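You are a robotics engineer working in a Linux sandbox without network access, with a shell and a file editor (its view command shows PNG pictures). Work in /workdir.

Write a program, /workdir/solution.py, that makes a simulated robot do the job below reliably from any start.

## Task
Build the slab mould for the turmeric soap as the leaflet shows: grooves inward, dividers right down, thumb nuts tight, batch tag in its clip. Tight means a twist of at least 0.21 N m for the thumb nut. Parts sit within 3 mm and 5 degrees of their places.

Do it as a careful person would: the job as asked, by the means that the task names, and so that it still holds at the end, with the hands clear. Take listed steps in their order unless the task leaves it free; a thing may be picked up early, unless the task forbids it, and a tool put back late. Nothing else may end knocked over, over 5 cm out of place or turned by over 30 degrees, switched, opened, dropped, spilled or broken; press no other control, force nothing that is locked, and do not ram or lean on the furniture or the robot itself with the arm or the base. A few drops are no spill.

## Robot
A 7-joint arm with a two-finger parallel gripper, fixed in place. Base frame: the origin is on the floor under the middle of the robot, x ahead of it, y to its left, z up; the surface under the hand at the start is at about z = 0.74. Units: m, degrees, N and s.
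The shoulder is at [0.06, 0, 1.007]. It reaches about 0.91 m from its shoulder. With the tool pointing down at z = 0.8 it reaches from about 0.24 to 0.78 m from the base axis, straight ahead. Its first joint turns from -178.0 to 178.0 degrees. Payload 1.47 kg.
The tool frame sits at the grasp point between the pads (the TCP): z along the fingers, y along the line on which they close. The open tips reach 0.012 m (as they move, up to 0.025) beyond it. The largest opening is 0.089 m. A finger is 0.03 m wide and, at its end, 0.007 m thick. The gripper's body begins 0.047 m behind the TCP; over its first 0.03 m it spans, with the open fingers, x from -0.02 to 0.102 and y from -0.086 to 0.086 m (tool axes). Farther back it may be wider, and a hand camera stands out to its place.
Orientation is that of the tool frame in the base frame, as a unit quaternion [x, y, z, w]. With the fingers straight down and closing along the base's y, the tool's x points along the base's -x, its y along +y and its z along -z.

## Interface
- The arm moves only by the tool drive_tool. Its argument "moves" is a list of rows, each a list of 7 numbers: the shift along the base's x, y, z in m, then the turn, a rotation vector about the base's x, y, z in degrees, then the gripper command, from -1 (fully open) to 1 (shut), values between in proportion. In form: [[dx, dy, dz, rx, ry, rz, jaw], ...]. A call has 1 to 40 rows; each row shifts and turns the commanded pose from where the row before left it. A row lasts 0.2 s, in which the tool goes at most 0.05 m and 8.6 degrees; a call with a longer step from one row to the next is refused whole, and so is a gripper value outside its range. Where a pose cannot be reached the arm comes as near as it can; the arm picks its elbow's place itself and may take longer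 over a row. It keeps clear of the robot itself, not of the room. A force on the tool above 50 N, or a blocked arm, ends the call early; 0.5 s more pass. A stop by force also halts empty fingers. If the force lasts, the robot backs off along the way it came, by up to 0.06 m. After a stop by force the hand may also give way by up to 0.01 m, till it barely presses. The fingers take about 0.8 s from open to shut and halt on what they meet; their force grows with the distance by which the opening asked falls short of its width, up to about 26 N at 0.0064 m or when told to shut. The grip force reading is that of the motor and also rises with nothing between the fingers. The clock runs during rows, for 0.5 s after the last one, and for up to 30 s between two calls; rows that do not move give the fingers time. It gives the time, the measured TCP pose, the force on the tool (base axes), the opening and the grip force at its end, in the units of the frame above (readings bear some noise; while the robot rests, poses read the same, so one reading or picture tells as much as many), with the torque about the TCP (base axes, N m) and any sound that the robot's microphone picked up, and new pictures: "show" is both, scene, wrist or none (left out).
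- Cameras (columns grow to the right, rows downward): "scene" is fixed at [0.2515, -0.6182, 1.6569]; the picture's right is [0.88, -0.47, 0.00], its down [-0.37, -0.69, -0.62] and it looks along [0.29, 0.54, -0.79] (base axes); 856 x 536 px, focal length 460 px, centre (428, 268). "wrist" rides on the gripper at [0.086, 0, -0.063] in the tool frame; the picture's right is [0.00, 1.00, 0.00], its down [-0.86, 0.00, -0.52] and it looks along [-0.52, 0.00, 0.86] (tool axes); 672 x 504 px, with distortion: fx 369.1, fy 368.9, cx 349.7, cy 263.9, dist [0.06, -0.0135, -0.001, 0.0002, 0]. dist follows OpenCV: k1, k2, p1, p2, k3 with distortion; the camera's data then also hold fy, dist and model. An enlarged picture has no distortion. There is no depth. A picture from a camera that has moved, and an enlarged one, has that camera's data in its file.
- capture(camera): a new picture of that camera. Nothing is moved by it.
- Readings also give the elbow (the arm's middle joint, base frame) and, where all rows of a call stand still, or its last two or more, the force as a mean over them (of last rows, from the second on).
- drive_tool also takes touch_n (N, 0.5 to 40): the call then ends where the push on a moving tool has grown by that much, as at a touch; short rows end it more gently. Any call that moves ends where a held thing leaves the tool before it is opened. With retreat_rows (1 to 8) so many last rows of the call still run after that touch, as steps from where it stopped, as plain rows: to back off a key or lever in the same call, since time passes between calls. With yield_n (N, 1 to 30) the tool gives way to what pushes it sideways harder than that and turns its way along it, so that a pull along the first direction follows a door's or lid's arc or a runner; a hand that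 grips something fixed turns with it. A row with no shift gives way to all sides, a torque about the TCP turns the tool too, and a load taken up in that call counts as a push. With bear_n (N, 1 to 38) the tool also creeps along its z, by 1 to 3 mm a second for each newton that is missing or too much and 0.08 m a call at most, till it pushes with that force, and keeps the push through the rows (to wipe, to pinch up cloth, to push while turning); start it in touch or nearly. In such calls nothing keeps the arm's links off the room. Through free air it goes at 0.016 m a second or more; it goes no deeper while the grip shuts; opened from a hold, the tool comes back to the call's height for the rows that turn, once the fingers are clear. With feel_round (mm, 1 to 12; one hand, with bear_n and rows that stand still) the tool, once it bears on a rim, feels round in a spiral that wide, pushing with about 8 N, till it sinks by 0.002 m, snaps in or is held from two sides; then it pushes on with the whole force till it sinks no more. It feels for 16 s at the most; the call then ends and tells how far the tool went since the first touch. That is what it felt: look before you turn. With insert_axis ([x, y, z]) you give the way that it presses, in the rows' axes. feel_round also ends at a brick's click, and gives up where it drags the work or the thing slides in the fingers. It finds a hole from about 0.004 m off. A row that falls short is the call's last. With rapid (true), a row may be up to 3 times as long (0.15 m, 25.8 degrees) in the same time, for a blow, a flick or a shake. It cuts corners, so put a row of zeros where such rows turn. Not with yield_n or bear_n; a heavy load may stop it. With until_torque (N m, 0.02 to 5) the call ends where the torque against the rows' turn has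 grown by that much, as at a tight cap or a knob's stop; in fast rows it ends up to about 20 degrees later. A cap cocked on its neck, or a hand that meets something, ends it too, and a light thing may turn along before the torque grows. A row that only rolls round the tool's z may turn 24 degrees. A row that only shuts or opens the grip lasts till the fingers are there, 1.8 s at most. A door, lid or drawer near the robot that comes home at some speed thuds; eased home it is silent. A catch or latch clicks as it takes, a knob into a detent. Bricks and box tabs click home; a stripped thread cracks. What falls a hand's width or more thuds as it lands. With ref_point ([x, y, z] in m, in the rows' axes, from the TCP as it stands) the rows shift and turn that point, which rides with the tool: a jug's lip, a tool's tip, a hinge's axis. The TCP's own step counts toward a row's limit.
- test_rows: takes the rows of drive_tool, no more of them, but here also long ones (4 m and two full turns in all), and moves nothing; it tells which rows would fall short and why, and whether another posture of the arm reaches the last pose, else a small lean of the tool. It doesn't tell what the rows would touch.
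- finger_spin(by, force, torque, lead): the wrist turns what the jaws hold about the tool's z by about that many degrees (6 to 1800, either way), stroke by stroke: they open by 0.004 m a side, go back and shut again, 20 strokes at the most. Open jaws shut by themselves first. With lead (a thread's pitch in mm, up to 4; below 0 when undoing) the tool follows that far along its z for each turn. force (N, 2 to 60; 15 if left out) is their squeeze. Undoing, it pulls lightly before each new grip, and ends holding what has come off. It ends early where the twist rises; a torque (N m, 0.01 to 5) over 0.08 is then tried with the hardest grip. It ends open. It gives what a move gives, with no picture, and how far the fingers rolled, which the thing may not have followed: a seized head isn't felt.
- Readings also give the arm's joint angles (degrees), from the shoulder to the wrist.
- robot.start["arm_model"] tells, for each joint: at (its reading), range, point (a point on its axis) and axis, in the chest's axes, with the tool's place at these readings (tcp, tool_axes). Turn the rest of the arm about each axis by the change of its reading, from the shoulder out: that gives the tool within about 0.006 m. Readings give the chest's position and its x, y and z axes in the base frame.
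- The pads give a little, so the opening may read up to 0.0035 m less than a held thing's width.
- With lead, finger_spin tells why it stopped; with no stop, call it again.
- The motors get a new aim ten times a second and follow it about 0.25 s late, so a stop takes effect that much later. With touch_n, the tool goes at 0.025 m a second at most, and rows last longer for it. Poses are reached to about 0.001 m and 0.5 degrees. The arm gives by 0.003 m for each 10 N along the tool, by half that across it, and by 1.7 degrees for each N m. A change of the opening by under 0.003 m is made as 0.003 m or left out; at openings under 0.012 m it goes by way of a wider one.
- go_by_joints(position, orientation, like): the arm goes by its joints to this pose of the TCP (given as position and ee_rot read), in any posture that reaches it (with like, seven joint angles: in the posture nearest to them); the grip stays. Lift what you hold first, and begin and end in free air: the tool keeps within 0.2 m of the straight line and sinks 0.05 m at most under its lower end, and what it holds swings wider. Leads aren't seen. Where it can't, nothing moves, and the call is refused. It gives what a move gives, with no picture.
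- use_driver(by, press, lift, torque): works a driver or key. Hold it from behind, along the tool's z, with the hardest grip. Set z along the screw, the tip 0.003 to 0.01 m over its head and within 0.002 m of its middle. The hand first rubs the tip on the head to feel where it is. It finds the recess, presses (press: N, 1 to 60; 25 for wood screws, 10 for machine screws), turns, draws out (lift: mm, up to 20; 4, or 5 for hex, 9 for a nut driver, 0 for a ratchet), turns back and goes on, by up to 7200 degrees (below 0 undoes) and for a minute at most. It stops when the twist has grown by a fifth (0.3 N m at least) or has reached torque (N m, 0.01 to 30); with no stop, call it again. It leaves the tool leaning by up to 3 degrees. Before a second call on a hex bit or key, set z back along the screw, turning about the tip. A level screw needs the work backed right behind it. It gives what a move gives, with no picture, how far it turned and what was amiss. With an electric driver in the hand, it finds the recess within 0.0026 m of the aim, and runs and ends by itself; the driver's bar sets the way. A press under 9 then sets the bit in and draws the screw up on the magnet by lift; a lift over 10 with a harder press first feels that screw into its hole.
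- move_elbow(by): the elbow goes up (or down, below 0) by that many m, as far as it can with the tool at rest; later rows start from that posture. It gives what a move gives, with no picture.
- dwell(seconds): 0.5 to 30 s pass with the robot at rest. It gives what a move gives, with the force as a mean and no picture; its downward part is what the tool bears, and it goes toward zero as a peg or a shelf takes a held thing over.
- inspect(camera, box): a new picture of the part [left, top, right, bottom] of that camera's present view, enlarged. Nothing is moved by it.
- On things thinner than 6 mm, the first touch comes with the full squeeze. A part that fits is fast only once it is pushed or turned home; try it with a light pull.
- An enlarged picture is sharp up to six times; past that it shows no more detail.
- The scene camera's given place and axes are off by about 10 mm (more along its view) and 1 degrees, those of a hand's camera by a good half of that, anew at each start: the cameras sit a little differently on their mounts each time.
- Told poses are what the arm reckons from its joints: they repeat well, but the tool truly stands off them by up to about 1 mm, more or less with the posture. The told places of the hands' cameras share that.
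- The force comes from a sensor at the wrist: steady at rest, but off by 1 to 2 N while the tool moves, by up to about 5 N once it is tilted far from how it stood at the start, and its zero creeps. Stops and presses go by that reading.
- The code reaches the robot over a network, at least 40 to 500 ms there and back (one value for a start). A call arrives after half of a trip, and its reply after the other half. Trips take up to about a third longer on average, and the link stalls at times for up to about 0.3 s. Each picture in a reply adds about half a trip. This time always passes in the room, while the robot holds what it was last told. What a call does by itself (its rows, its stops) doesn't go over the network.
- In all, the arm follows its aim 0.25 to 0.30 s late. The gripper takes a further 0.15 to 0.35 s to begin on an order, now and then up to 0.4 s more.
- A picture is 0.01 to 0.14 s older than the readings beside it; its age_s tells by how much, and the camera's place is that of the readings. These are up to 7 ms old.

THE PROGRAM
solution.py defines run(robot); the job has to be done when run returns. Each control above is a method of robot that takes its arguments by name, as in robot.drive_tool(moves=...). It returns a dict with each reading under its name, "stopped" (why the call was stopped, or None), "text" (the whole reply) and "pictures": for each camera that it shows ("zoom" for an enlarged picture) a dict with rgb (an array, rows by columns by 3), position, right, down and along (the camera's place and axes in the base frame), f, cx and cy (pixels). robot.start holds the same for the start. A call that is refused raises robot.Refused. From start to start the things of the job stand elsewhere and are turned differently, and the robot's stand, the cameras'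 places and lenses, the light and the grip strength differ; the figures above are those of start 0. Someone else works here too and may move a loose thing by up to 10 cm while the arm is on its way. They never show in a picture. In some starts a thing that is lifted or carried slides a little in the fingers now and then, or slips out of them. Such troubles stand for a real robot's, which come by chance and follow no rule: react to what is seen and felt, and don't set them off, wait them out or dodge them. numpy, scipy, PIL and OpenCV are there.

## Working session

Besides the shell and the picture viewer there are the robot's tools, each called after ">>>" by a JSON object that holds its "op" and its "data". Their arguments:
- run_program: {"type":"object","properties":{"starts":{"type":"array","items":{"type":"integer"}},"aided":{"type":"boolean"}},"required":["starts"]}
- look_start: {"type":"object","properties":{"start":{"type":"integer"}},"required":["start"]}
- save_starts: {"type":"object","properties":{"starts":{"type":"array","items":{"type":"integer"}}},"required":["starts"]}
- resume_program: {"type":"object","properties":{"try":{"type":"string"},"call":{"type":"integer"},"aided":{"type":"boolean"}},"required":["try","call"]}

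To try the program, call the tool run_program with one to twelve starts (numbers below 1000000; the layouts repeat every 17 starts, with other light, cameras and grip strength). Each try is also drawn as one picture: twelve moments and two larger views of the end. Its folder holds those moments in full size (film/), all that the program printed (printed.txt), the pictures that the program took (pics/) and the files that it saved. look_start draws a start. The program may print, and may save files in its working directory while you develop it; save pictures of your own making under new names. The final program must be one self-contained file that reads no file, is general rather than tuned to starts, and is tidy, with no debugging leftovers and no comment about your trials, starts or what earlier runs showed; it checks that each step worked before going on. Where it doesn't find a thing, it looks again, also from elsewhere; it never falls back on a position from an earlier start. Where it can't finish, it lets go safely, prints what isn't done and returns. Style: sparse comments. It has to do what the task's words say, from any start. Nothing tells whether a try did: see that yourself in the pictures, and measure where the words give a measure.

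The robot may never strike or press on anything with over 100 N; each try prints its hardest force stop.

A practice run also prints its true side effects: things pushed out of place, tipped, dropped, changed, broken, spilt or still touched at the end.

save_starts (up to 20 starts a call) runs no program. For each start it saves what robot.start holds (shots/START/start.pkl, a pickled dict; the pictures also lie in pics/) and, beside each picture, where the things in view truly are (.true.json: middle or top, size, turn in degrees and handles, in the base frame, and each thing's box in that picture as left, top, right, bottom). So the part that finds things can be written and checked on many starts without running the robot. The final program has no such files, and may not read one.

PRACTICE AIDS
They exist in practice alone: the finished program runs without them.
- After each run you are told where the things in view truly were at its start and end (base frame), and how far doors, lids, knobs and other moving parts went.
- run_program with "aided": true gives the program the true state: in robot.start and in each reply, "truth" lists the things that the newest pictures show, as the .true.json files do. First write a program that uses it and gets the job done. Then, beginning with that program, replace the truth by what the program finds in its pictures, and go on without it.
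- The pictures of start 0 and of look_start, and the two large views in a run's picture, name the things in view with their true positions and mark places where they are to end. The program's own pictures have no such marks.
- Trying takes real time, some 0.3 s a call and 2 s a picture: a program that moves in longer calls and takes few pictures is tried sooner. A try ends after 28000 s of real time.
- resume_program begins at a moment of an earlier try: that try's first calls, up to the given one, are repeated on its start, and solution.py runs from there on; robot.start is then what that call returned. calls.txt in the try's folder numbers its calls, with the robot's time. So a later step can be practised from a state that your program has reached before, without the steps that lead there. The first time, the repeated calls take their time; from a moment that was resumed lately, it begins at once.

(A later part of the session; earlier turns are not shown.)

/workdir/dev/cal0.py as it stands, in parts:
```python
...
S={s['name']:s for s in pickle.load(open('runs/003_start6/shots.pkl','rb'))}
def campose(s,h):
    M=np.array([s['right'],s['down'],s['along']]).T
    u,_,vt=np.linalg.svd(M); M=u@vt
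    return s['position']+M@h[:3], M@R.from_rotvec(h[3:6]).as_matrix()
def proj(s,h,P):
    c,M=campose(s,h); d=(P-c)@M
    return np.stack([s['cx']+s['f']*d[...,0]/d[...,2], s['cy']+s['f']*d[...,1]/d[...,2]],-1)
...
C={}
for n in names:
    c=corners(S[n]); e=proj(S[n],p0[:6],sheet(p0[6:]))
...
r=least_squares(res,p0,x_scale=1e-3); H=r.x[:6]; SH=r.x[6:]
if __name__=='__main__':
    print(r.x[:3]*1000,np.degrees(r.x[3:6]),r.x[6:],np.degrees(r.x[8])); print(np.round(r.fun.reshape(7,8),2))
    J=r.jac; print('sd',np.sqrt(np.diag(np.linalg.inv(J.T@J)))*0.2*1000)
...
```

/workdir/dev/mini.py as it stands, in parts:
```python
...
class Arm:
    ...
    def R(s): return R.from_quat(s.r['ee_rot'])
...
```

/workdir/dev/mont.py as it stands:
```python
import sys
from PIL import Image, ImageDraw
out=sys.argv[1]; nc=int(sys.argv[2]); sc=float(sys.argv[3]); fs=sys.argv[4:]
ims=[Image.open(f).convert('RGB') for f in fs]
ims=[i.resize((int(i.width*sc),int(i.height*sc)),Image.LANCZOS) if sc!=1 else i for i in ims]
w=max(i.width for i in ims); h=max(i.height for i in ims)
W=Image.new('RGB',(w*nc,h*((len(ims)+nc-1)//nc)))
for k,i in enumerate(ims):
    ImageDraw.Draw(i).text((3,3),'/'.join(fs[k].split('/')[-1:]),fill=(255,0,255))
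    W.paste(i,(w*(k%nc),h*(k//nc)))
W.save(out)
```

>>> {"op": "run_program", "data": {"starts": [6]}}

```text
start 6: the program ran to its end; ended at 129 s after 100 calls; force stops 0; side effects: none; picture: runs/004_start6/film.png
truly, at the start (base frame, m): mould base middle [0.512, 0.164, 0.786], turned -88.0 degrees; short mould wall middle [0.585, -0.221, 0.773], turned 0.0 degrees; long divider middle [0.535, 0.494, 0.773], turned 0.0 degrees; clamp bar middle [0.535, 0.412, 0.754], turned -90.0 degrees; long mould wall middle [0.535, 0.588, 0.773], turned 180.0 degrees; long mould wall middle [0.535, 0.538, 0.773], turned 180.0 degrees; long divider middle [0.535, 0.456, 0.773], turned 0.0 degrees; clamp bar middle [0.535, 0.364, 0.754], turned -90.0 degrees; short mould wall middle [0.585, -0.267, 0.773], turned 0.0 degrees; cross divider middle [0.585, -0.054, 0.773], turned 0.0 degrees; cross divider middle [0.585, -0.095, 0.773], turned 0.0 degrees; cross divider middle [0.585, -0.136, 0.773], turned 0.0 degrees; batch tag middle [0.42, -0.267, 0.789], turned 0.0 degrees; cross divider middle [0.585, -0.177, 0.773], turned 0.0 degrees; thumb nut middle [0.468, -0.042, 0.756], turned 34.0 degrees; thumb nut middle [0.376, -0.094, 0.756], turned -156.0 degrees
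truly, at the end (base frame, m): mould base middle [0.512, 0.164, 0.786], turned -88.0 degrees; short mould wall middle [0.585, -0.221, 0.773], turned 0.0 degrees; long divider middle [0.535, 0.494, 0.773], turned 0.0 degrees; clamp bar middle [0.535, 0.412, 0.754], turned -90.0 degrees; long mould wall middle [0.535, 0.588, 0.773], turned 180.0 degrees; long mould wall middle [0.535, 0.538, 0.773], turned 180.0 degrees; long divider middle [0.535, 0.456, 0.773], turned 0.0 degrees; clamp bar middle [0.535, 0.364, 0.754], turned -90.0 degrees; short mould wall middle [0.585, -0.267, 0.773], turned 0.0 degrees; cross divider middle [0.585, -0.054, 0.773], turned 0.0 degrees; cross divider middle [0.585, -0.095, 0.773], turned 0.0 degrees; cross divider middle [0.585, -0.136, 0.773], turned 0.0 degrees; batch tag middle [0.42, -0.267, 0.789], turned 0.0 degrees; cross divider middle [0.585, -0.177, 0.773], turned 0.0 degrees; thumb nut middle [0.468, -0.042, 0.756], turned 34.0 degrees; thumb nut middle [0.376, -0.094, 0.756], turned -156.0 degrees
1634, 0.8399] [1.0, -0.001, 0.0, -0.002] F [-0.1, 0.2, -0.3] [-0.03, -0.01, 0.0] w 0.0056 0.0 [-14.6, 15.2, 35.3, 123.8, -12.3, 44.2, 28.7] None
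jaw 1 113.4 [0.5143, 0.1634, 0.8399] [1.0, -0.001, 0.0, -0.002] F [0.0, 0.2, -0.3] [-0.03, 0.0, 0.0] w 0.0 17.6 [-14.6, 15.2, 35.3, 123.8, -12.3, 44.2, 28.7] None
 115.0 [0.5143, 0.1634, 0.8399] [1.0, -0.001, 0.0, -0.002] F [-0.1, 0.2, -0.2] [-0.03, -0.02, 0.0] w 0.0 17.5 [-14.6, 15.2, 35.3, 123.8, -12.3, 44.2, 28.7] None
 116.5 [0.5141, 0.1642, 0.7994] [1.0, 0.0, 0.0, -0.002] F [0.0, 0.3, -0.2] [-0.04, -0.01, -0.01] w 0.0 17.0 [-12.2, 20.5, 32.5, 124.9, -17.1, 38.8, 32.1] None
touch 119.2 [0.5145, 0.1635, 0.7842] [1.0, -0.001, 0.0, -0.002] F [-0.1, 0.3, -0.1] [-0.06, 0.0, 0.0] w 0.0 17.1 [-11.2, 22.5, 31.1, 125.0, -18.9, 36.9, 33.3] stopped in row 10: the force on the tool changed by as much as was asked; the commanded pose now lies on the row's line, as far along as the tool got
time_s: 119.2
position: [0.5145, 0.1635, 0.7842]
ee_rot: [1.0, -0.001, 0.0, -0.002]
wrist_force: [-0.1, 0.3, -0.1]
ft_torque: [-0.06, 0.0, 0.0]
gripper_width: 0.0
grip_force: 17.1
joint angles: [-11.2, 22.5, 31.1, 125.0, -18.9, 36.9, 33.3]
elbow: [0.216, -0.0031, 1.2599]
joints allow a turn about the tool's z of: [200.0, -240.0]
chest position: [0.0, -0.0, 1.007]
chest axes: [[1.0, 0.0, 0.0], [0.0, 1.0, 0.0], [0.0, 0.0, 1.0]]
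stopped in row 10: the force on the tool changed by as much as was asked; the commanded pose now lies on the row's line, as far along as the tool got
 120.8 [0.5146, 0.1635, 0.7842] [1.0, -0.001, 0.0, -0.002] F [0.0, 0.5, -0.4] [-0.07, 0.0, 0.0] w 0.0 17.0 [-11.2, 22.5, 31.1, 125.1, -18.9, 36.8, 33.3] None
[0, 0, 0, 0, 0, 0] 122.5 [  2.6  -0.5 -85.8] [ 0.23 -0.   -0.11] [-11.2, 22.5, 31.1, 125.1, -18.9, 36.8, 33.3] [0.0, 0.4, -0.3]
[0, 0, 0.0005, 0, 0, 0] 123.8 [  2.6  -0.5 -85.8] [ 0.23 -0.   -0.11] [-11.2, 22.5, 31.1, 125.1, -18.9, 36.8, 33.3] [-0.1, 0.4, -0.4]
[0, 0, 0.0005, 0, 0, 0] 125.0 [  2.7  -0.5 -84.8] [ 0.23 -0.   -0.11] [-11.3, 22.3, 31.1, 125.0, -18.8, 37.0, 33.2] [0.0, 0.3, -0.4]
[0, 0, 0.0005, 0, 0, 0] 126.3 [  2.7  -0.5 -84.8] [ 0.23 -0.   -0.11] [-11.3, 22.3, 31.1, 125.0, -18.8, 37.0, 33.2] [0.0, 0.4, -0.5]
[0, 0, 0.0005, 0, 0, 0] 127.6 [  2.6  -0.4 -83.7] [ 0.23 -0.   -0.11] [-11.3, 22.2, 31.2, 125.0, -18.7, 37.1, 33.1] [-0.1, 0.4, -0.3]
 128.8 [0.5132, 0.1634, 0.8858] [1.0, -0.001, 0.001, -0.002] F [-0.1, 0.5, -0.5] [-0.07, -0.02, -0.01] w 0.0 17.3 [-15.1, 9.5, 36.0, 121.6, -7.0, 50.7, 25.0] None
```

```bash
cd /workdir; cat runs/004_start6/printed.txt | cut -c1-190 | sed -n 10,62p
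```

```text
arr 34.1 [ 0.   0.  -0.4] [ 0.23 -0.23  0.11] [-16.0, 11.2, 37.1, 122.9, -8.9, 48.2, 26.4] [-0.2, 0.1, -0.2]
dwell 35.7 [ 0.1 -0.4 -0.2] [ 0.23 -0.23 -0.11] [-16.1, 11.2, 37.0, 123.0, -8.8, 48.2, 26.4] [-0.3, 0.2, -0.2]
dwell 37.3 [ 0.1 -0.4 -0.2] [ 0.23 -0.23 -0.11] [-16.1, 11.2, 37.0, 123.0, -8.8, 48.2, 26.4] [-0.3, 0.1, -0.3]
dwell 39.0 [ 0.1 -0.4 -0.2] [ 0.23 -0.23 -0.11] [-16.1, 11.2, 37.0, 123.0, -8.8, 48.2, 26.4] [-0.2, 0.2, -0.3]
dwell 40.6 [ 0.1 -0.4 -0.2] [ 0.23 -0.23 -0.11] [-16.1, 11.2, 37.0, 123.0, -8.8, 48.2, 26.4] [-0.3, 0.1, -0.2]
[0, 0, 0, 0, 0, 0] 41.5 [ 0.1 -0.4 -0.2] [ 0.23 -0.23 -0.11] [-16.1, 11.2, 37.0, 123.0, -8.8, 48.2, 26.4] [-0.3, 0.1, -0.2]
[0, 0, 0, 0, 0, 0] 42.4 [ 0.1 -0.4 -0.2] [ 0.23 -0.23 -0.11] [-16.1, 11.2, 37.0, 123.0, -8.8, 48.2, 26.4] [-0.3, 0.1, -0.2]
[0, 0, 0, 0, 0, 0] 43.2 [ 0.1 -0.4 -0.2] [ 0.23 -0.23 -0.11] [-16.1, 11.2, 37.0, 123.0, -8.8, 48.2, 26.4] [-0.2, 0.1, -0.2]
[0, 0.0003, 0, 0, 0, 0] 44.1 [ 0.1 -0.4 -0.2] [ 0.23 -0.23 -0.11] [-16.1, 11.2, 37.0, 123.0, -8.8, 48.2, 26.4] [-0.1, 0.2, -0.2]
[0, 0.0003, 0, 0, 0, 0] 45.0 [ 0.1 -0.4 -0.2] [ 0.23 -0.23 -0.11] [-16.1, 11.2, 37.0, 123.0, -8.8, 48.2, 26.4] [-0.1, 0.2, -0.2]
[0, 0.0003, 0, 0, 0, 0] 45.9 [ 0.7  0.6 -0.1] [ 0.23 -0.23 -0.11] [-15.9, 11.4, 37.0, 122.7, -9.0, 48.2, 26.6] [-0.1, 0.1, -0.3]
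[0, 0.0003, 0, 0, 0, 0] 46.7 [ 0.7  0.6 -0.2] [ 0.23 -0.23 -0.11] [-15.9, 11.4, 37.0, 122.8, -9.0, 48.2, 26.6] [0.0, 0.1, -0.2]
[0, 0.0003, 0, 0, 0, 0] 47.6 [ 0.7  0.6 -0.1] [ 0.23 -0.23 -0.11] [-15.9, 11.4, 37.0, 122.8, -9.0, 48.2, 26.6] [-0.1, 0.2, -0.3]
[0, 0.0003, 0, 0, 0, 0] 48.5 [ 0.7  0.6 -0.2] [ 0.23 -0.23 -0.11] [-15.9, 11.4, 37.0, 122.8, -9.0, 48.2, 26.6] [-0.1, 0.1, -0.3]
[0, -0.0003, 0, 0, 0, 0] 50.0 [ 0.7  0.6 -0.2] [ 0.23 -0.23 -0.11] [-15.9, 11.4, 37.0, 122.8, -9.0, 48.2, 26.6] [-0.1, 0.1, -0.2]
[0, -0.0003, 0, 0, 0, 0] 51.4 [ 0.7  0.6 -0.1] [ 0.23 -0.23 -0.11] [-15.9, 11.4, 37.0, 122.8, -9.0, 48.2, 26.6] [-0.1, 0.2, -0.2]
[0, -0.0003, 0, 0, 0, 0] 52.9 [ 0.7  0.6 -0.2] [ 0.23 -0.23 -0.11] [-15.9, 11.4, 37.0, 122.8, -9.0, 48.2, 26.6] [-0.2, 0.2, -0.2]
[0, -0.0003, 0, 0, 0, 0] 54.4 [ 0.7  0.6 -0.1] [ 0.23 -0.23 -0.11] [-15.9, 11.4, 37.0, 122.8, -9.0, 48.2, 26.6] [-0.1, 0.2, -0.3]
[0, -0.0003, 0, 0, 0, 0] 55.9 [ 0.2 -0.3  0.1] [ 0.23 -0.23 -0.11] [-16.0, 11.2, 37.0, 122.9, -8.8, 48.2, 26.4] [-0.1, 0.2, -0.5]
[0, -0.0003, 0, 0, 0, 0] 57.3 [ 0.2 -0.3  0.1] [ 0.23 -0.23 -0.11] [-16.0, 11.2, 37.0, 122.9, -8.8, 48.2, 26.4] [-0.2, 0.3, -0.5]
[0.0003, 0, 0, 0, 0, 0] 58.8 [ 0.8 -0.8 -0.1] [ 0.23 -0.23 -0.11] [-16.1, 11.3, 37.0, 122.8, -8.9, 48.2, 26.4] [-0.1, 0.2, -0.5]
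[0.0003, 0, 0, 0, 0, 0] 60.3 [ 0.8 -0.8  0. ] [ 0.23 -0.23 -0.11] [-16.1, 11.3, 37.0, 122.8, -8.9, 48.2, 26.4] [-0.1, 0.3, -0.5]
[0.0003, 0, 0, 0, 0, 0] 61.7 [ 0.8 -0.8  0. ] [ 0.23 -0.23 -0.11] [-16.1, 11.3, 37.0, 122.8, -8.9, 48.2, 26.4] [-0.2, 0.3, -0.4]
[0.0003, 0, 0, 0, 0, 0] 63.2 [ 1.5  0.1 -0.2] [ 0.23 -0.23 -0.11] [-16.0, 11.5, 36.9, 122.6, -9.0, 48.3, 26.5] [-0.2, 0.3, -0.3]
[0.0003, 0, 0, 0, 0, 0] 64.7 [ 2.4 -0.5  0. ] [ 0.23 -0.23 -0.11] [-16.0, 11.6, 36.9, 122.5, -9.1, 48.3, 26.5] [-0.1, 0.2, -0.3]
[0.0003, 0, 0, 0, 0, 0] 66.1 [ 2.4 -0.5  0. ] [ 0.23 -0.23 -0.11] [-16.0, 11.6, 36.9, 122.5, -9.1, 48.3, 26.5] [0.0, 0.3, -0.3]
[0, 0, 0, 0, 0, 0.15] 67.6 [ 2.4 -0.5  0. ] [ 0.23 -0.23 -0.11] [-16.0, 11.6, 36.9, 122.5, -9.1, 48.3, 26.5] [0.0, 0.2, -0.4]
[0, 0, 0, 0, 0, 0.15] 69.1 [ 2.4 -0.5  0. ] [ 0.23 -0.23 -0.11] [-16.0, 11.6, 36.9, 122.5, -9.1, 48.3, 26.5] [-0.1, 0.3, -0.3]
[0, 0, 0, 0, 0, 0.15] 70.5 [ 2.4 -0.5  0. ] [ 0.23 -0.23  0.46] [-16.0, 11.6, 36.9, 122.5, -9.1, 48.3, 26.0] [-0.1, 0.1, -0.3]
[0, 0, 0, 0, 0, 0.15] 72.0 [ 2.4 -0.5  0. ] [ 0.23 -0.23  0.46] [-16.0, 11.6, 36.9, 122.5, -9.1, 48.3, 26.0] [0.0, 0.2, -0.4]
[0, 0, 0, 0, 0, 0.15] 73.5 [ 2.5 -0.5  0. ] [ 0.23 -0.23  0.46] [-16.0, 11.6, 36.9, 122.5, -9.1, 48.3, 26.0] [0.0, 0.2, -0.4]
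[0, 0, 0, 0, 0, 0.15] 75.0 [ 2.5 -0.5  0. ] [ 0.23 -0.23  0.46] [-16.0, 11.6, 36.9, 122.5, -9.1, 48.3, 26.0] [-0.1, 0.3, -0.4]
[0, 0, 0, 0, 0, -0.15] 76.4 [ 2.5 -0.5  0. ] [ 0.23 -0.23  0.46] [-16.0, 11.6, 36.9, 122.5, -9.1, 48.3, 26.0] [0.0, 0.2, -0.4]
[0, 0, 0, 0, 0, -0.15] 77.9 [ 2.5 -0.5  0. ] [ 0.23 -0.23  0.46] [-16.0, 11.6, 36.9, 122.5, -9.1, 48.3, 26.0] [0.0, 0.3, -0.4]
[0, 0, 0, 0, 0, -0.15] 79.4 [ 2.5 -0.5  0. ] [ 0.23 -0.23  0.46] [-16.0, 11.6, 36.9, 122.5, -9.1, 48.3, 26.0] [-0.1, 0.2, -0.3]
[0, 0, 0, 0, 0, -0.15] 80.9 [ 2.5 -0.5  0. ] [ 0.23 -0.23  0.46] [-16.0, 11.6, 36.9, 122.5, -9.1, 48.3, 26.0] [-0.1, 0.3, -0.4]
[0, 0, 0, 0, 0, -0.15] 82.3 [ 2.5 -0.5  0. ] [ 0.23 -0.23 -0.11] [-15.9, 11.6, 36.9, 122.5, -9.1, 48.3, 26.5] [0.0, 0.3, -0.4]
[0, 0, 0, 0, 0, -0.15] 83.8 [ 2.5 -0.5  0. ] [ 0.23 -0.23 -0.11] [-15.9, 11.6, 36.9, 122.5, -9.1, 48.3, 26.5] [0.0, 0.4, -0.3]
[0, 0, -0.005, 0, 0, 0] 84.7 [ 2.4 -0.7 -5.4] [ 0.23 -0.11 -0.11] [-15.7, 12.2, 36.6, 122.7, -9.7, 47.6, 26.9] [-0.1, 0.3, -0.2]
[0, 0, -0.005, 0, 0, 0] 85.5 [  2.7  -0.8 -10.4] [ 0.23 -0.23 -0.11] [-15.5, 12.9, 36.4, 123.0, -10.2, 46.9, 27.3] [0.1, 0.5, -0.3]
[0, 0, -0.005, 0, 0, 0] 86.6 [  2.2  -1.  -15.1] [ 0.23 -0.23 -0.11] [-15.3, 13.3, 36.1, 123.3, -10.7, 46.1, 27.5] [0.0, 0.5, -0.2]
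[0, 0, -0.005, 0, 0, 0] 87.5 [  1.7  -1.  -20.7] [0.23 0.   0.  ] [-15.1, 14.0, 35.9, 123.5, -11.2, 45.6, 27.9] [-0.2, 0.3, -0.2]
[0, 0, -0.005, 0, 0, 0] 88.3 [  2.   -0.5 -25.5] [ 0.23 -0.   -0.11] [-14.8, 14.6, 35.6, 123.6, -11.8, 44.9, 28.3] [0.0, 0.3, -0.2]
[0, 0, -0.005, 0, 0, 0] 89.2 [  2.5  -0.6 -29.9] [ 0.23 -0.11 -0.11] [-14.6, 15.2, 35.3, 123.8, -12.3, 44.3, 28.7] [0.0, 0.4, -0.2]
jaw -1 90.1 [0.5143, 0.1634, 0.8399] [1.0, -0.001, 0.0, -0.002] F [-0.1, 0.3, -0.1] [-0.04, -0.02, 0.0] w 0.0887 0.0 [-14.6, 15.2, 35.3, 123.8, -12.3, 44.2, 28.7] None
 91.7 [0.5143, 0.1634, 0.8399] [1.0, -0.001, 0.0, -0.002] F [0.0, 0.3, -0.1] [-0.04, 0.0, 0.0] w 0.0887 0.0 [-14.6, 15.2, 35.3, 123.8, -12.3, 44.2, 28.7] None
jaw -0.5 93.4 [0.5143, 0.1634, 0.8399] [1.0, -0.001, 0.0, -0.002] F [-0.1, 0.2, -0.3] [-0.03, -0.01, 0.0] w 0.0667 0.1 [-14.6, 15.2, 35.3, 123.8, -12.3, 44.2, 28.7] None
 95.0 [0.5143, 0.1634, 0.8399] [1.0, -0.001, 0.0, -0.002] F [0.0, 0.3, -0.4] [-0.04, 0.0, 0.0] w 0.0667 0.0 [-14.6, 15.2, 35.3, 123.8, -12.3, 44.2, 28.7] None
jaw 0 96.9 [0.5143, 0.1634, 0.8399] [1.0, -0.001, 0.0, -0.002] F [-0.1, 0.1, -0.2] [-0.02, -0.01, -0.01] w 0.045 0.1 [-14.6, 15.2, 35.3, 123.8, -12.3, 44.2, 28.7] None
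 98.5 [0.5143, 0.1634, 0.8399] [1.0, -0.001, 0.0, -0.002] F [0.0, 0.1, -0.3] [-0.01, 0.0, -0.01] w 0.045 0.2 [-14.6, 15.2, 35.3, 123.8, -12.3, 44.2, 28.7] None
jaw 0.3 100.2 [0.5143, 0.1634, 0.8399] [1.0, -0.001, 0.0, -0.002] F [0.0, 0.2, -0.3] [-0.02, -0.01, 0.0] w 0.0307 0.1 [-14.6, 15.2, 35.3, 123.8, -12.3, 44.2, 28.7] None
 101.9 [0.5143, 0.1634, 0.8399] [1.0, -0.001, 0.0, -0.002] F [0.0, 0.1, -0.2] [-0.02, -0.01, -0.01] w 0.0307 0.1 [-14.6, 15.2, 35.3, 123.8, -12.3, 44.2, 28.7] None
jaw 0.5 103.9 [0.5143, 0.1634, 0.8399] [1.0, -0.001, 0.0, -0.002] F [-0.1, 0.1, -0.3] [-0.02, -0.02, -0.01] w 0.022 0.0 [-14.6, 15.2, 35.3, 123.8, -12.3, 44.2, 28.7] None
```

```bash
cd /workdir; sed -n 62,68p runs/004_start6/printed.txt | cut -c1-150; sed -i "s#^def campose#S.update({s['name']:s for s in pickle.load(open('runs/004_start6/shots.pkl','rb'))})\ndef campose#; s#^names=.*#names=['b%d'%i for i in range(7)]+['c%d'%i for i in range(7)]#; s#reshape(7,8)#reshape(-1,8)#; s#    for n in names:\$#    for n in []:#" dev/cal0.py; python3 dev/cal0.py; cd runs/004_start6;  python3 ../../dev/mont.py ../../pics/m.png 3 0.7 jaw1.png jaw2.png jaw3.png jaw4.png jaw6.png touch.png
```

```text
jaw 0.5 103.9 [0.5143, 0.1634, 0.8399] [1.0, -0.001, 0.0, -0.002] F [-0.1, 0.1, -0.3] [-0.02, -0.02, -0.01] w 0.022 0.0 [-14.6, 15.2, 35.3, 123.8, -12
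 105.6 [0.5143, 0.1634, 0.8399] [1.0, -0.001, 0.0, -0.002] F [0.0, 0.3, -0.3] [-0.04, 0.0, -0.01] w 0.022 0.0 [-14.6, 15.2, 35.3, 123.8, -12.3, 44.2, 
jaw 0.7 107.0 [0.5143, 0.1634, 0.8399] [1.0, -0.001, 0.0, -0.002] F [-0.1, 0.2, -0.3] [-0.03, -0.01, 0.0] w 0.0127 0.0 [-14.6, 15.2, 35.3, 123.8, -12.
 108.7 [0.5143, 0.1634, 0.8399] [1.0, -0.001, 0.0, -0.002] F [0.0, 0.2, -0.3] [-0.03, -0.01, -0.01] w 0.0127 0.0 [-14.6, 15.2, 35.3, 123.8, -12.3, 44.
jaw 0.85 110.1 [0.5143, 0.1634, 0.8399] [1.0, -0.001, 0.0, -0.002] F [0.0, 0.2, -0.3] [-0.03, -0.01, 0.0] w 0.0056 0.1 [-14.6, 15.2, 35.3, 123.8, -12.
 111.8 [0.5143, 0.1634, 0.8399] [1.0, -0.001, 0.0, -0.002] F [-0.1, 0.2, -0.3] [-0.03, -0.01, 0.0] w 0.0056 0.0 [-14.6, 15.2, 35.3, 123.8, -12.3, 44.2
jaw 1 113.4 [0.5143, 0.1634, 0.8399] [1.0, -0.001, 0.0, -0.002] F [0.0, 0.2, -0.3] [-0.03, 0.0, 0.0] w 0.0 17.6 [-14.6, 15.2, 35.3, 123.8, -12.3, 44.2
[-1.39866368 -3.00851813  8.0374262 ] [-0.00040063  0.120987   -0.08888278] [ 0.51242224  0.16431971 -1.53859707  0.76013192  0.2167923   0.15857805] -88.15511870760353
[[-0.1   0.08 -0.05  0.11  0.06  0.02  0.12  0.04]
 [ 0.1   0.11  0.2   0.03  0.36  0.19  0.31  0.05]
 [-0.23  0.16 -0.01  0.11  0.03  0.22 -0.28  0.29]
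 [-0.21 -0.26 -0.07 -0.16 -0.13 -0.1  -0.19 -0.14]
 [ 0.03 -0.07  0.25 -0.    0.03 -0.04  0.05 -0.15]
 [ 0.09  0.16  0.06  0.16  0.    0.17  0.02  0.16]
 [-0.21 -0.2  -0.33 -0.09 -0.11  0.11 -0.12  0.09]
 [-0.01 -0.34  0.04 -0.41  0.07 -0.47 -0.03 -0.19]
 [ 0.07  0.27 -0.02  0.26  0.03  0.18  0.1   0.32]
 [-0.33 -0.18 -0.31 -0.03 -0.19 -0.22 -0.31 -0.12]
 [ 0.12  0.1   0.36  0.01  0.06  0.24  0.27  0.24]
 [-0.01 -0.02  0.44  0.02  0.26  0.04  0.12  0.12]
 [-0.2  -0.06 -0.19  0.03 -0.31  0.2  -0.14 -0.06]
 [ 0.03 -0.37  0.15 -0.06  0.11 -0.12  0.09 -0.27]]
sd [0.10204265 0.10034413 0.25001785 0.30583953 0.31515672 1.82948937
 0.02294141 0.02317714 1.83037321 0.10970412 0.1684073  0.12538671]
```

View /workdir/pics/m.png

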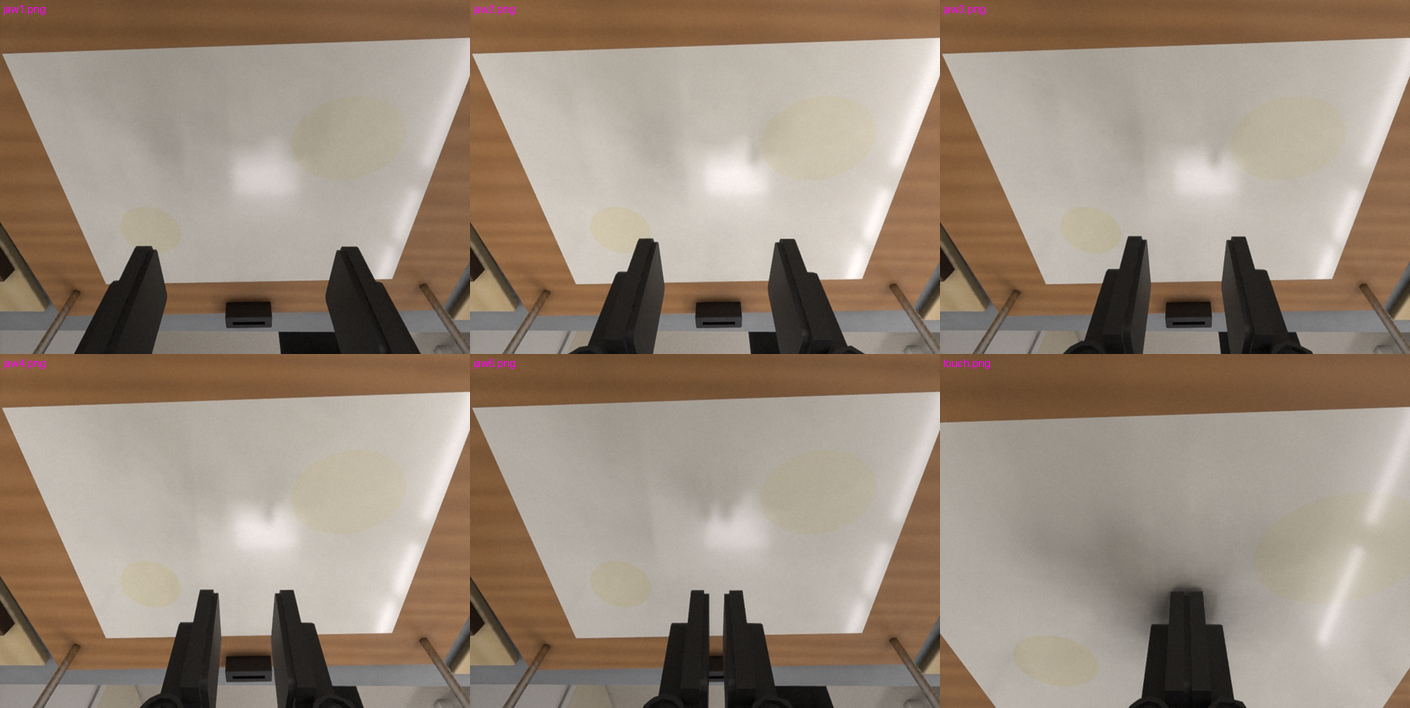

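```bash
cd /workdir; cat > dev/meas.py <<'EOF'
import sys; sys.path.insert(0,'dev')
from cal0 import *
from PIL import Image, ImageDraw
def ortho(n,o,u,v,ur,vr,res=0.1e-3):
    a=np.arange(ur[0],ur[1],res); b=np.arange(vr[0],vr[1],res)
    P=np.array(o)+a[None,:,None]*np.array(u)+b[:,None,None]*np.array(v)
    q=(proj(S[n],H,P)-0.5).astype(np.float32)
    return cv2.remap(S[n]['rgb'],q[...,0],q[...,1],cv2.INTER_CUBIC),a,b
def edges(n,p0,p1,w,k=99,thr=0.25):
    p0,p1,w=map(np.array,(p0,p1,w)); L=np.linalg.norm(p1-p0)
    im,a,b=ortho(n,p0,(p1-p0)/L,w/np.linalg.norm(w),(0,L),(-np.linalg.norm(w),np.linalg.norm(w)),0.05e-3)
    pr=cv2.GaussianBlur(im.astype(np.float32).mean(0)[None],(0,0),2)[0]
    d=np.linalg.norm(np.gradient(pr,axis=0),axis=1)
    i=[j for j in range(8,len(d)-8) if d[j]==d[j-8:j+9].max() and d[j]>thr*np.percentile(d,99.5)]
    ax=np.argmax(abs(p1-p0))
    return [(round(float((p0+(p1-p0)/L*a[j])[ax]*1000),2),round(float(d[j]*np.sign(np.gradient(pr.sum(1))[j])),1)) for j in i]
def grid(im,a,b,step=0.005):
    I=Image.fromarray(im); D=ImageDraw.Draw(I); res=a[1]-a[0]
    for x in np.arange(np.ceil(a[0]/step),a[-1]/step)*step:
        X=(x-a[0])/res; D.line([X,0,X,8],fill=(255,0,255)); 
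        if round(x/step)%2==0: D.text((X+2,6),'%d'%round(x*1000),fill=(255,0,255))
    for y in np.arange(np.ceil(b[0]/step),b[-1]/step)*step:
        Y=(y-b[0])/res; D.line([0,Y,8,Y],fill=(255,0,255)); 
        if round(y/step)%2==0: D.text((10,Y-4),'%d'%round(y*1000),fill=(255,0,255))
    return I
def tri(obs):
    A=np.zeros((3,3));b=np.zeros(3)
    for n,(u,v) in obs:
        s=S[n];c,M=campose(s,H);d=M@np.array([(u-s['cx'])/s['f'],(v-s['cy'])/s['f'],1]);d/=np.linalg.norm(d)
        Q=np.eye(3)-np.outer(d,d);A+=Q;b+=Q@c
    return np.linalg.solve(A,b)
if __name__=='__main__':
    X,Y,Z=np.eye(3)
    ims=[grid(*ortho('lws_0',[0.535,0.538,0.798],X,Y,(-0.155,0.0),(-0.02,0.02),0.12e-3)),
         grid(*ortho('lws_0',[0.535,0.529,0.798],X,-Z,(-0.155,0.0),(-0.003,0.053),0.12e-3)),
         grid(*ortho('lws_0',[0.535,0.492,0.798],X,-Z,(-0.155,0.0),(-0.003,0.053),0.12e-3))]
    W=Image.new('RGB',(max(i.width for i in ims),sum(i.height for i in ims))); y=0
    for i in ims: W.paste(i,(0,y)); y+=i.height
    W.save('pics/m.png')
    for n in ('lws_0','lws_1','lws'):
        print(n,'wall notches',edges(n,[0.38,0.5305,0.798],[0.69,0.5305,0.798],[0,0.0007,0]))
        print(n,'wall holes',edges(n,[0.38,0.538,0.798],[0.69,0.538,0.798],[0,0.0007,0]))
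        print(n,'div slots',edges(n,[0.41,0.492,0.783],[0.66,0.492,0.783],[0,0,0.003]))
        print(n,'div top',edges(n,[0.41,0.494,0.798],[0.66,0.494,0.798],[0,0.001,0]))
    for x in (0.401,0.43,0.4214,0.469): print(x,edges('lws_0',[x,0.52,0.798],[x,0.555,0.798],[0.001,0,0]))
    for n in ('lws','lw_5','lw_6'):print(n,'bar',edges(n,[0.42,0.412,0.760],[0.65,0.412,0.760],[0,0.001,0]))
    for n in ('cd_0','cd_1'):
        print(n,'sw',edges(n,[0.49,-0.2165,0.798],[0.68,-0.2165,0.798],[0,0.0007,0]))
    for x in (0.53,0.558): print(x,edges('cd_0',[x,-0.235,0.798],[x,-0.165,0.798],[0.001,0,0]))
    print('cd slots',edges('cds_0',[0.49,-0.052,0.765],[0.68,-0.052,0.765],[0,0,0.003]))
    print('cd slots',edges('cds_1',[0.49,-0.175,0.765],[0.68,-0.175,0.765],[0,0,0.003]))
    print('cd slots',edges('cds_1',[0.49,-0.175,0.7495],[0.68,-0.175,0.7495],[0,0,0.0005]))
    print('cd slot h',edges('cds_1',[0.558,-0.175,0.745],[0.558,-0.175,0.80],[0.001,0,0]))
EOF
python3 dev/meas.py
```

```text
lws_0 wall notches [(389.5, 4.6), (414.6, -6.6), (428.05, 12.0), (466.5, -10.5), (471.95, 15.5), (510.45, -8.5), (515.9, 12.4), (548.65, -36.1)]
lws_0 wall holes [(389.4, 4.4), (397.15, -7.7), (405.15, 16.2), (548.8, -36.5)]
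lws_0 div slots [(423.55, 3.0), (466.3, -3.7), (468.3, -6.6), (471.7, 13.2), (510.45, -5.1), (511.25, -11.4), (515.75, 14.6), (548.35, -32.9)]
lws_0 div top [(423.85, 19.2), (465.25, -7.6), (466.3, -5.8), (467.5, -5.1), (472.65, 19.4), (509.35, -8.1), (510.9, -6.0), (516.15, 11.7), (516.95, 8.3), (547.75, -60.6)]
lws_1 wall notches [(522.7, 32.1), (554.7, -11.2), (560.05, 5.4), (598.65, -9.0), (603.15, 2.1), (604.1, 4.8), (642.55, -7.0), (655.95, 2.7), (681.15, -2.5)]
lws_1 wall holes [(522.45, 31.7), (599.05, 0.9), (600.9, 0.8), (617.45, -0.8), (657.35, -0.9), (665.55, -9.5), (673.05, 3.4), (681.25, -2.8)]
lws_1 div slots [(523.45, 30.4), (554.7, -11.7), (559.25, 12.3), (598.9, -11.9), (602.3, 8.1), (647.15, -7.5)]
lws_1 div top [(523.95, 54.8), (553.45, -7.2), (554.45, -6.9), (559.65, 8.1), (560.9, 4.0), (597.85, -14.2), (603.05, 5.5), (603.65, 5.2), (604.55, 4.3), (646.65, -15.8)]
lws wall notches [(389.25, 1.8), (414.4, -5.7), (416.1, 2.1), (427.95, 5.1), (466.7, -6.2), (471.85, 7.1), (510.4, -5.9), (515.85, 6.8), (554.55, -4.4), (560.0, 5.2), (598.65, -5.0), (604.25, 4.4), (642.6, -3.1), (656.15, 3.5)]
lws wall holes [(389.4, 1.7), (397.25, -6.1), (405.05, 6.6), (665.85, -6.2), (673.2, 4.5)]
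lws div slots [(466.45, -2.8), (468.45, -3.5), (471.65, 6.6), (510.8, -5.4), (515.7, 6.6), (554.65, -6.6), (559.45, 5.7), (598.95, -6.0), (602.2, 4.2), (647.25, -3.6)]
lws div top [(423.75, 8.5), (465.3, -6.6), (466.85, -4.1), (472.5, 10.1), (509.3, -6.1), (509.85, -5.8), (510.65, -4.4), (516.35, 8.4), (553.75, -7.5), (554.4, -6.0), (559.6, 5.6), (560.15, 6.0), (560.9, 4.2), (597.75, -9.5), (603.4, 5.1), (604.8, 4.0), (646.75, -7.1)]
0.401 [(528.4, 4.7), (533.75, -15.4), (541.4, 9.0)]
0.43 [(528.55, 6.7), (529.4, -2.7), (546.4, -10.6)]
0.4214 [(532.45, 4.2), (546.45, -8.5)]
0.469 [(532.45, 8.2), (546.35, -13.5)]
lws bar [(431.15, -5.4), (443.25, -4.2), (450.75, 6.2), (619.45, -4.4), (627.05, 3.6), (639.15, 3.2)]
lw_5 bar [(431.3, -11.7), (443.2, -4.6), (447.15, -2.7), (451.05, 8.1), (561.55, -5.6)]
lw_6 bar [(501.9, 1.7), (502.85, 1.4), (503.65, 1.5), (504.55, 1.4), (619.55, -7.4), (621.65, 1.1), (627.35, 5.3), (639.25, 7.4), (641.2, 1.1), (642.1, 1.1)]
cd_0 sw [(503.05, -5.2), (555.55, -13.9), (560.95, 19.5), (609.75, -41.9)]
cd_1 sw [(567.2, 47.6), (609.5, -16.6), (614.8, 15.9), (667.6, 3.5), (674.3, -9.6)]
0.53 [(-226.85, 7.7), (-215.25, -10.9), (-179.0, 6.7), (-175.35, -9.1), (-172.1, -4.4)]
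0.558 [(-226.95, 15.7), (-219.2, -13.5), (-179.0, 7.0), (-175.4, -8.6), (-172.15, -5.6)]
cd slots [(502.6, -6.9), (555.55, 5.3), (556.8, 2.5), (560.85, -5.5), (609.55, 7.0), (613.4, -1.7), (614.75, -5.6), (667.55, 8.0), (678.6, -2.4)]
cd slots [(502.7, -17.1), (555.4, 10.3), (560.75, -11.5), (609.4, 11.2), (614.7, -8.4), (667.35, 16.3)]
cd slots [(503.05, -10.0), (518.65, 4.8), (536.55, -7.4), (554.85, 4.9), (561.3, -5.2), (608.9, 4.5), (615.45, -6.3), (633.65, 5.9), (651.55, -5.4), (666.65, 6.7)]
cd slot h [(773.55, -7.1), (797.65, 8.5)]
```

View /workdir/pics/m.png

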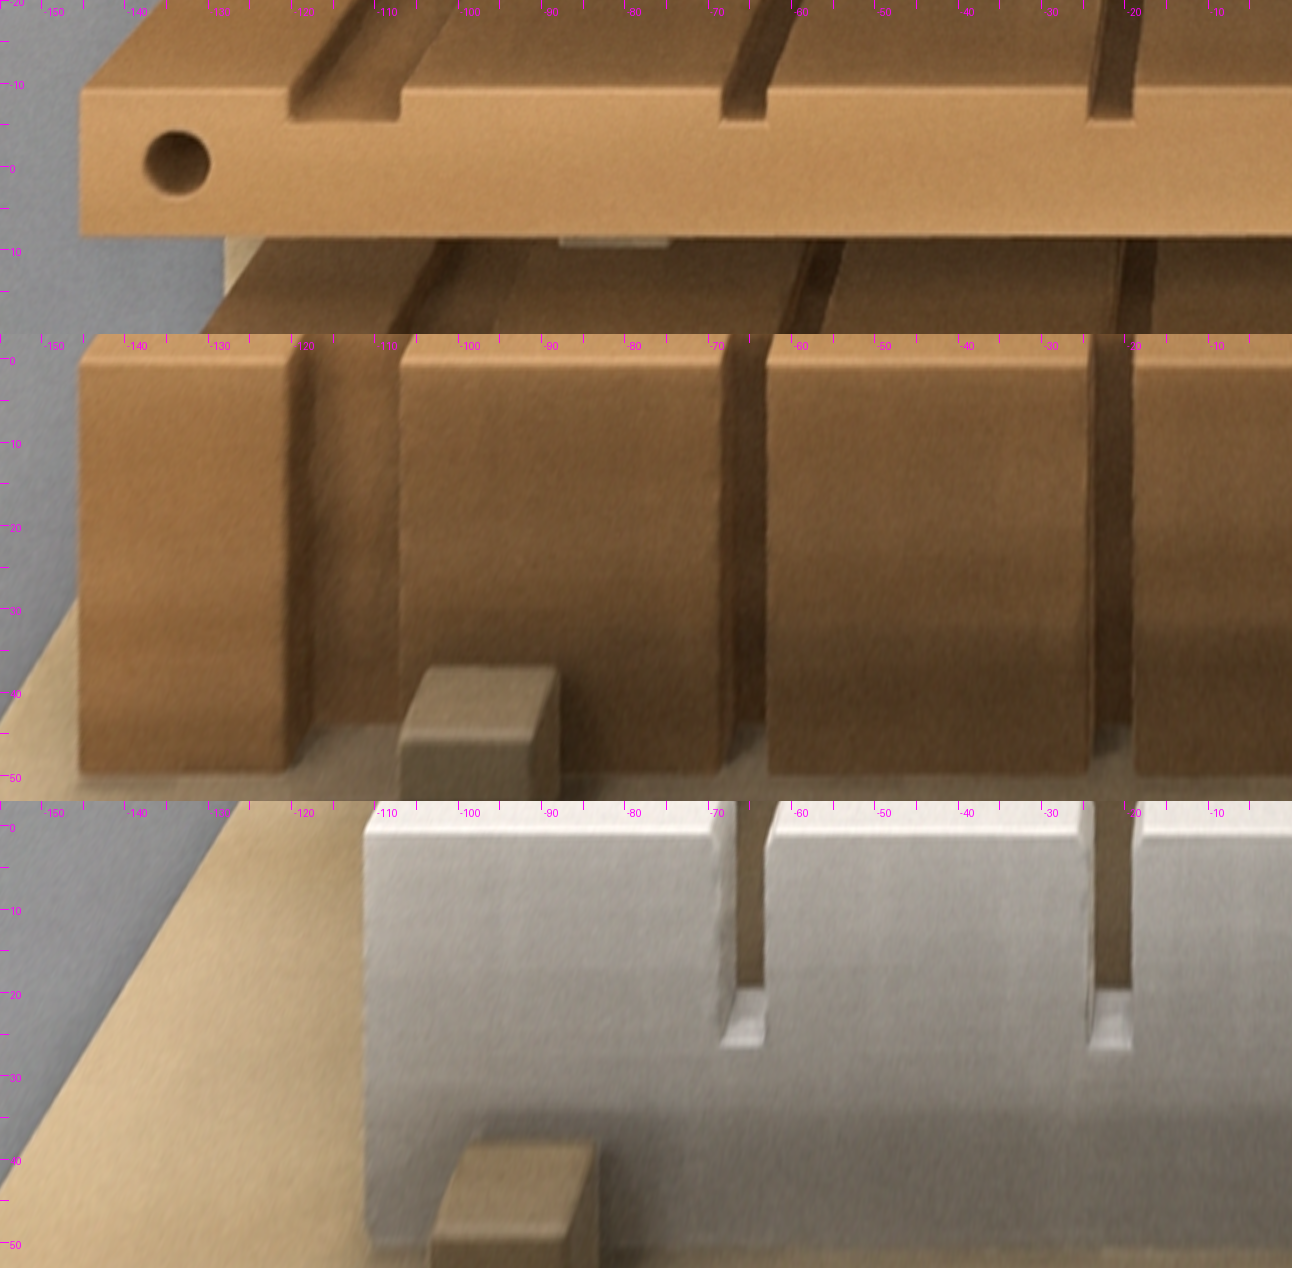

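```bash
cd /workdir; cat > dev/meas2.py <<'EOF'
import sys; sys.path.insert(0,'dev')
from meas import *
X,Y,Z=np.eye(3)
yaw=SH[2]; U=np.array([np.cos(yaw),np.sin(yaw),0]); V=np.cross(Z,U); O=np.array([SH[0],SH[1],0])
ims=[grid(*ortho('b5_clip',O+[0,0,0.776],U,V,(-0.025,0.025),(-0.13,-0.09),0.1e-3)),
     grid(*ortho('b2_clip',O+[0,0,0.776],U,V,(-0.025,0.025),(-0.13,-0.09),0.1e-3)),
     grid(*ortho('cdt_1',[0.42,-0.2685,0.83],X,-Z,(-0.03,0.03),(-0.005,0.09),0.15e-3)),
     grid(*ortho('nut_0',[0.468,-0.042,0.765],X,Y,(-0.02,0.02),(-0.02,0.02),0.1e-3)),
     ]
W=Image.new('RGB',(1400,800)); W.paste(ims[0],(0,0)); W.paste(ims[1],(0,400)); W.paste(ims[2],(500,0)); W.paste(ims[3],(900,0))
W.paste(grid(*ortho('cdt_2',[0.468,-0.042,0.765],X,-Z,(-0.02,0.02),(-0.015,0.025),0.1e-3)),(900,400))
W.save('pics/m.png')
def e(n,a,b,w,z):
    r=edges(n,O+a[0]*U+a[1]*V+[0,0,z],O+b[0]*U+b[1]*V+[0,0,z],w); return r
for k,(x, y) in enumerate([(-1, -1), (-1, 1), (1, 1), (1, -1)]):
  for n in ('b0','b2','b5'):
    im,a,b=ortho('%s_s%d'%(n,k),O+[0,0,0.7601],U,V,(x*.108-.004,x*.108+.004),(y*.07-.005,y*.07+.005),0.02e-3)
    d=abs(np.gradient(im[...,2].mean(0))); d=np.maximum(d-.3*d.max(),0); e1=(d*a).sum()/d.sum()
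    im,a,b=ortho('%s_s%d'%(n,k),O+[0,0,0.7601],U,V,(x*.1-.005,x*.1+.005),(y*.079-.004,y*.079+.004),0.02e-3)
    d=abs(np.gradient(im[...,2].mean(1))); d=np.maximum(d-.3*d.max(),0); e2=(d*b).sum()/d.sum()
    print(n,k,round(e1*1000,2),round(e2*1000,2))
ims=[grid(*ortho('%s_s%d'%(n,k),O+[0,0,0.833]+x*.134*U+y*.088*V,U,V,(-.008,.008),(-.008,.008),0.08e-3),0.001) for n in ('b0','b5') for k,(x, y) in enumerate([(-1, -1), (-1, 1), (1, 1), (1, -1)])]
W=Image.new('RGB',(1600,200))
for i,m in enumerate(ims): W.paste(m,(200*i,0))
W.save('pics/m2.png')
EOF
python3 dev/meas2.py 2>&1 | grep -v Warn
cat > dev/kin.py <<'EOF'
import numpy as np, pickle
from scipy.spatial.transform import Rotation as R
d=pickle.load(open('shots/0/start.pkl','rb')); m=d['arm_model']
at=np.array(m['at']); P=np.array(m['point'])+[0,0,1.007]; A=np.array(m['axis']); A/=np.linalg.norm(A,axis=1)[:,None]
def fk(q):
    Rm=np.eye(3); t=np.zeros(3); ps=[]; ax=[]
    for i in range(7):
        ps.append(Rm@P[i]+t); ax.append(Rm@A[i])
        r=R.from_rotvec(A[i]*np.radians(q[i]-at[i])).as_matrix()
        t=t+Rm@(P[i]-r@P[i]); Rm=Rm@r
    return Rm@(np.array(m['tcp'])+[0,0,1.007])+t, Rm@np.array(m['tool_axes']).T, np.array(ps), np.array(ax)
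if __name__=='__main__':
    np.set_printoptions(precision=4,suppress=True)
    for q in ([0,0,0,90,0,90,0],[0,60,0,18,0,90,0]):
        p,Rm,ps,ax=fk(q); print(p,Rm,ps,ax,sep='\n')
    for j4 in (0,5,10,15,18,20,25,28,30,35,40,50):
        p,Rm,ps,ax=fk([0,0,0,j4,0,90,0]); print(j4,np.linalg.norm(ps[4]-ps[0]))
    print(fk([55.8, 59.0, -5.5, 28.3, -22.1, 105.6, 111.3])[0], fk([41.9, 64.5, 7.1, 18.2, -3.7, 96.4, 93.4])[0])
EOF
python3 dev/kin.py
```

```text
b0 0 -108.42 -79.13
b2 0 -108.01 -78.54
b5 0 -107.85 -79.1
b0 1 -108.37 79.11
b2 1 -108.08 79.53
b5 1 -107.93 79.22
b0 2 107.89 79.09
b2 2 108.22 79.49
b5 2 108.54 79.28
b0 3 107.69 -79.13
b2 3 108.18 -78.66
b5 3 108.51 -79.08
[ 0.5309 -0.0001  1.1307]
[[ 1.     -0.0001  0.0001]
 [-0.0001 -1.     -0.0001]
 [ 0.0001  0.0001 -1.    ]]
[[ 0.06    0.      1.007 ]
 [ 0.06    0.      1.007 ]
 [ 0.06    0.      1.3   ]
 [ 0.1124  0.      1.3   ]
 [ 0.455  -0.      1.3776]
 [ 0.455  -0.      1.3776]
 [ 0.5309 -0.      1.2805]]
[[ 0.      0.      1.    ]
 [ 0.      1.      0.    ]
 [-0.0001  0.0001  1.    ]
 [ 0.0001  1.     -0.    ]
 [ 1.     -0.0001  0.0002]
 [ 0.0001  1.     -0.0001]
 [ 0.0001 -0.0001 -1.    ]]
[ 0.7845 -0.      1.0295]
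[[ 0.9781 -0.0001  0.208 ]
 [-0.0001 -1.     -0.0001]
 [ 0.208   0.     -0.9781]]
[[ 0.06    0.      1.007 ]
 [ 0.06    0.      1.007 ]
 [ 0.3138  0.      1.1535]
 [ 0.34   -0.      1.1081]
 [ 0.659  -0.      1.2552]
 [ 0.659  -0.      1.2552]
 [ 0.7534 -0.      1.176 ]]
[[ 0.      0.      1.    ]
 [ 0.      1.      0.    ]
 [ 0.866   0.      0.5001]
 [ 0.      1.     -0.    ]
 [ 0.9781 -0.      0.2081]
 [ 0.      1.     -0.    ]
 [ 0.208  -0.0001 -0.9781]]
0 0.6360868183867684
5 0.6410662415525813
10 0.6448340908827499
15 0.6473830416913917
18 0.6483251814791068
20 0.6487081408326038
25 0.6488068139877787
28 0.6482771545180636
30 0.6476788694779465
35 0.6453264985483048
40 0.641754272121046
50 0.6309803910524485
[0.5221 0.4466 0.9773] [0.561  0.4845 0.9617]
```

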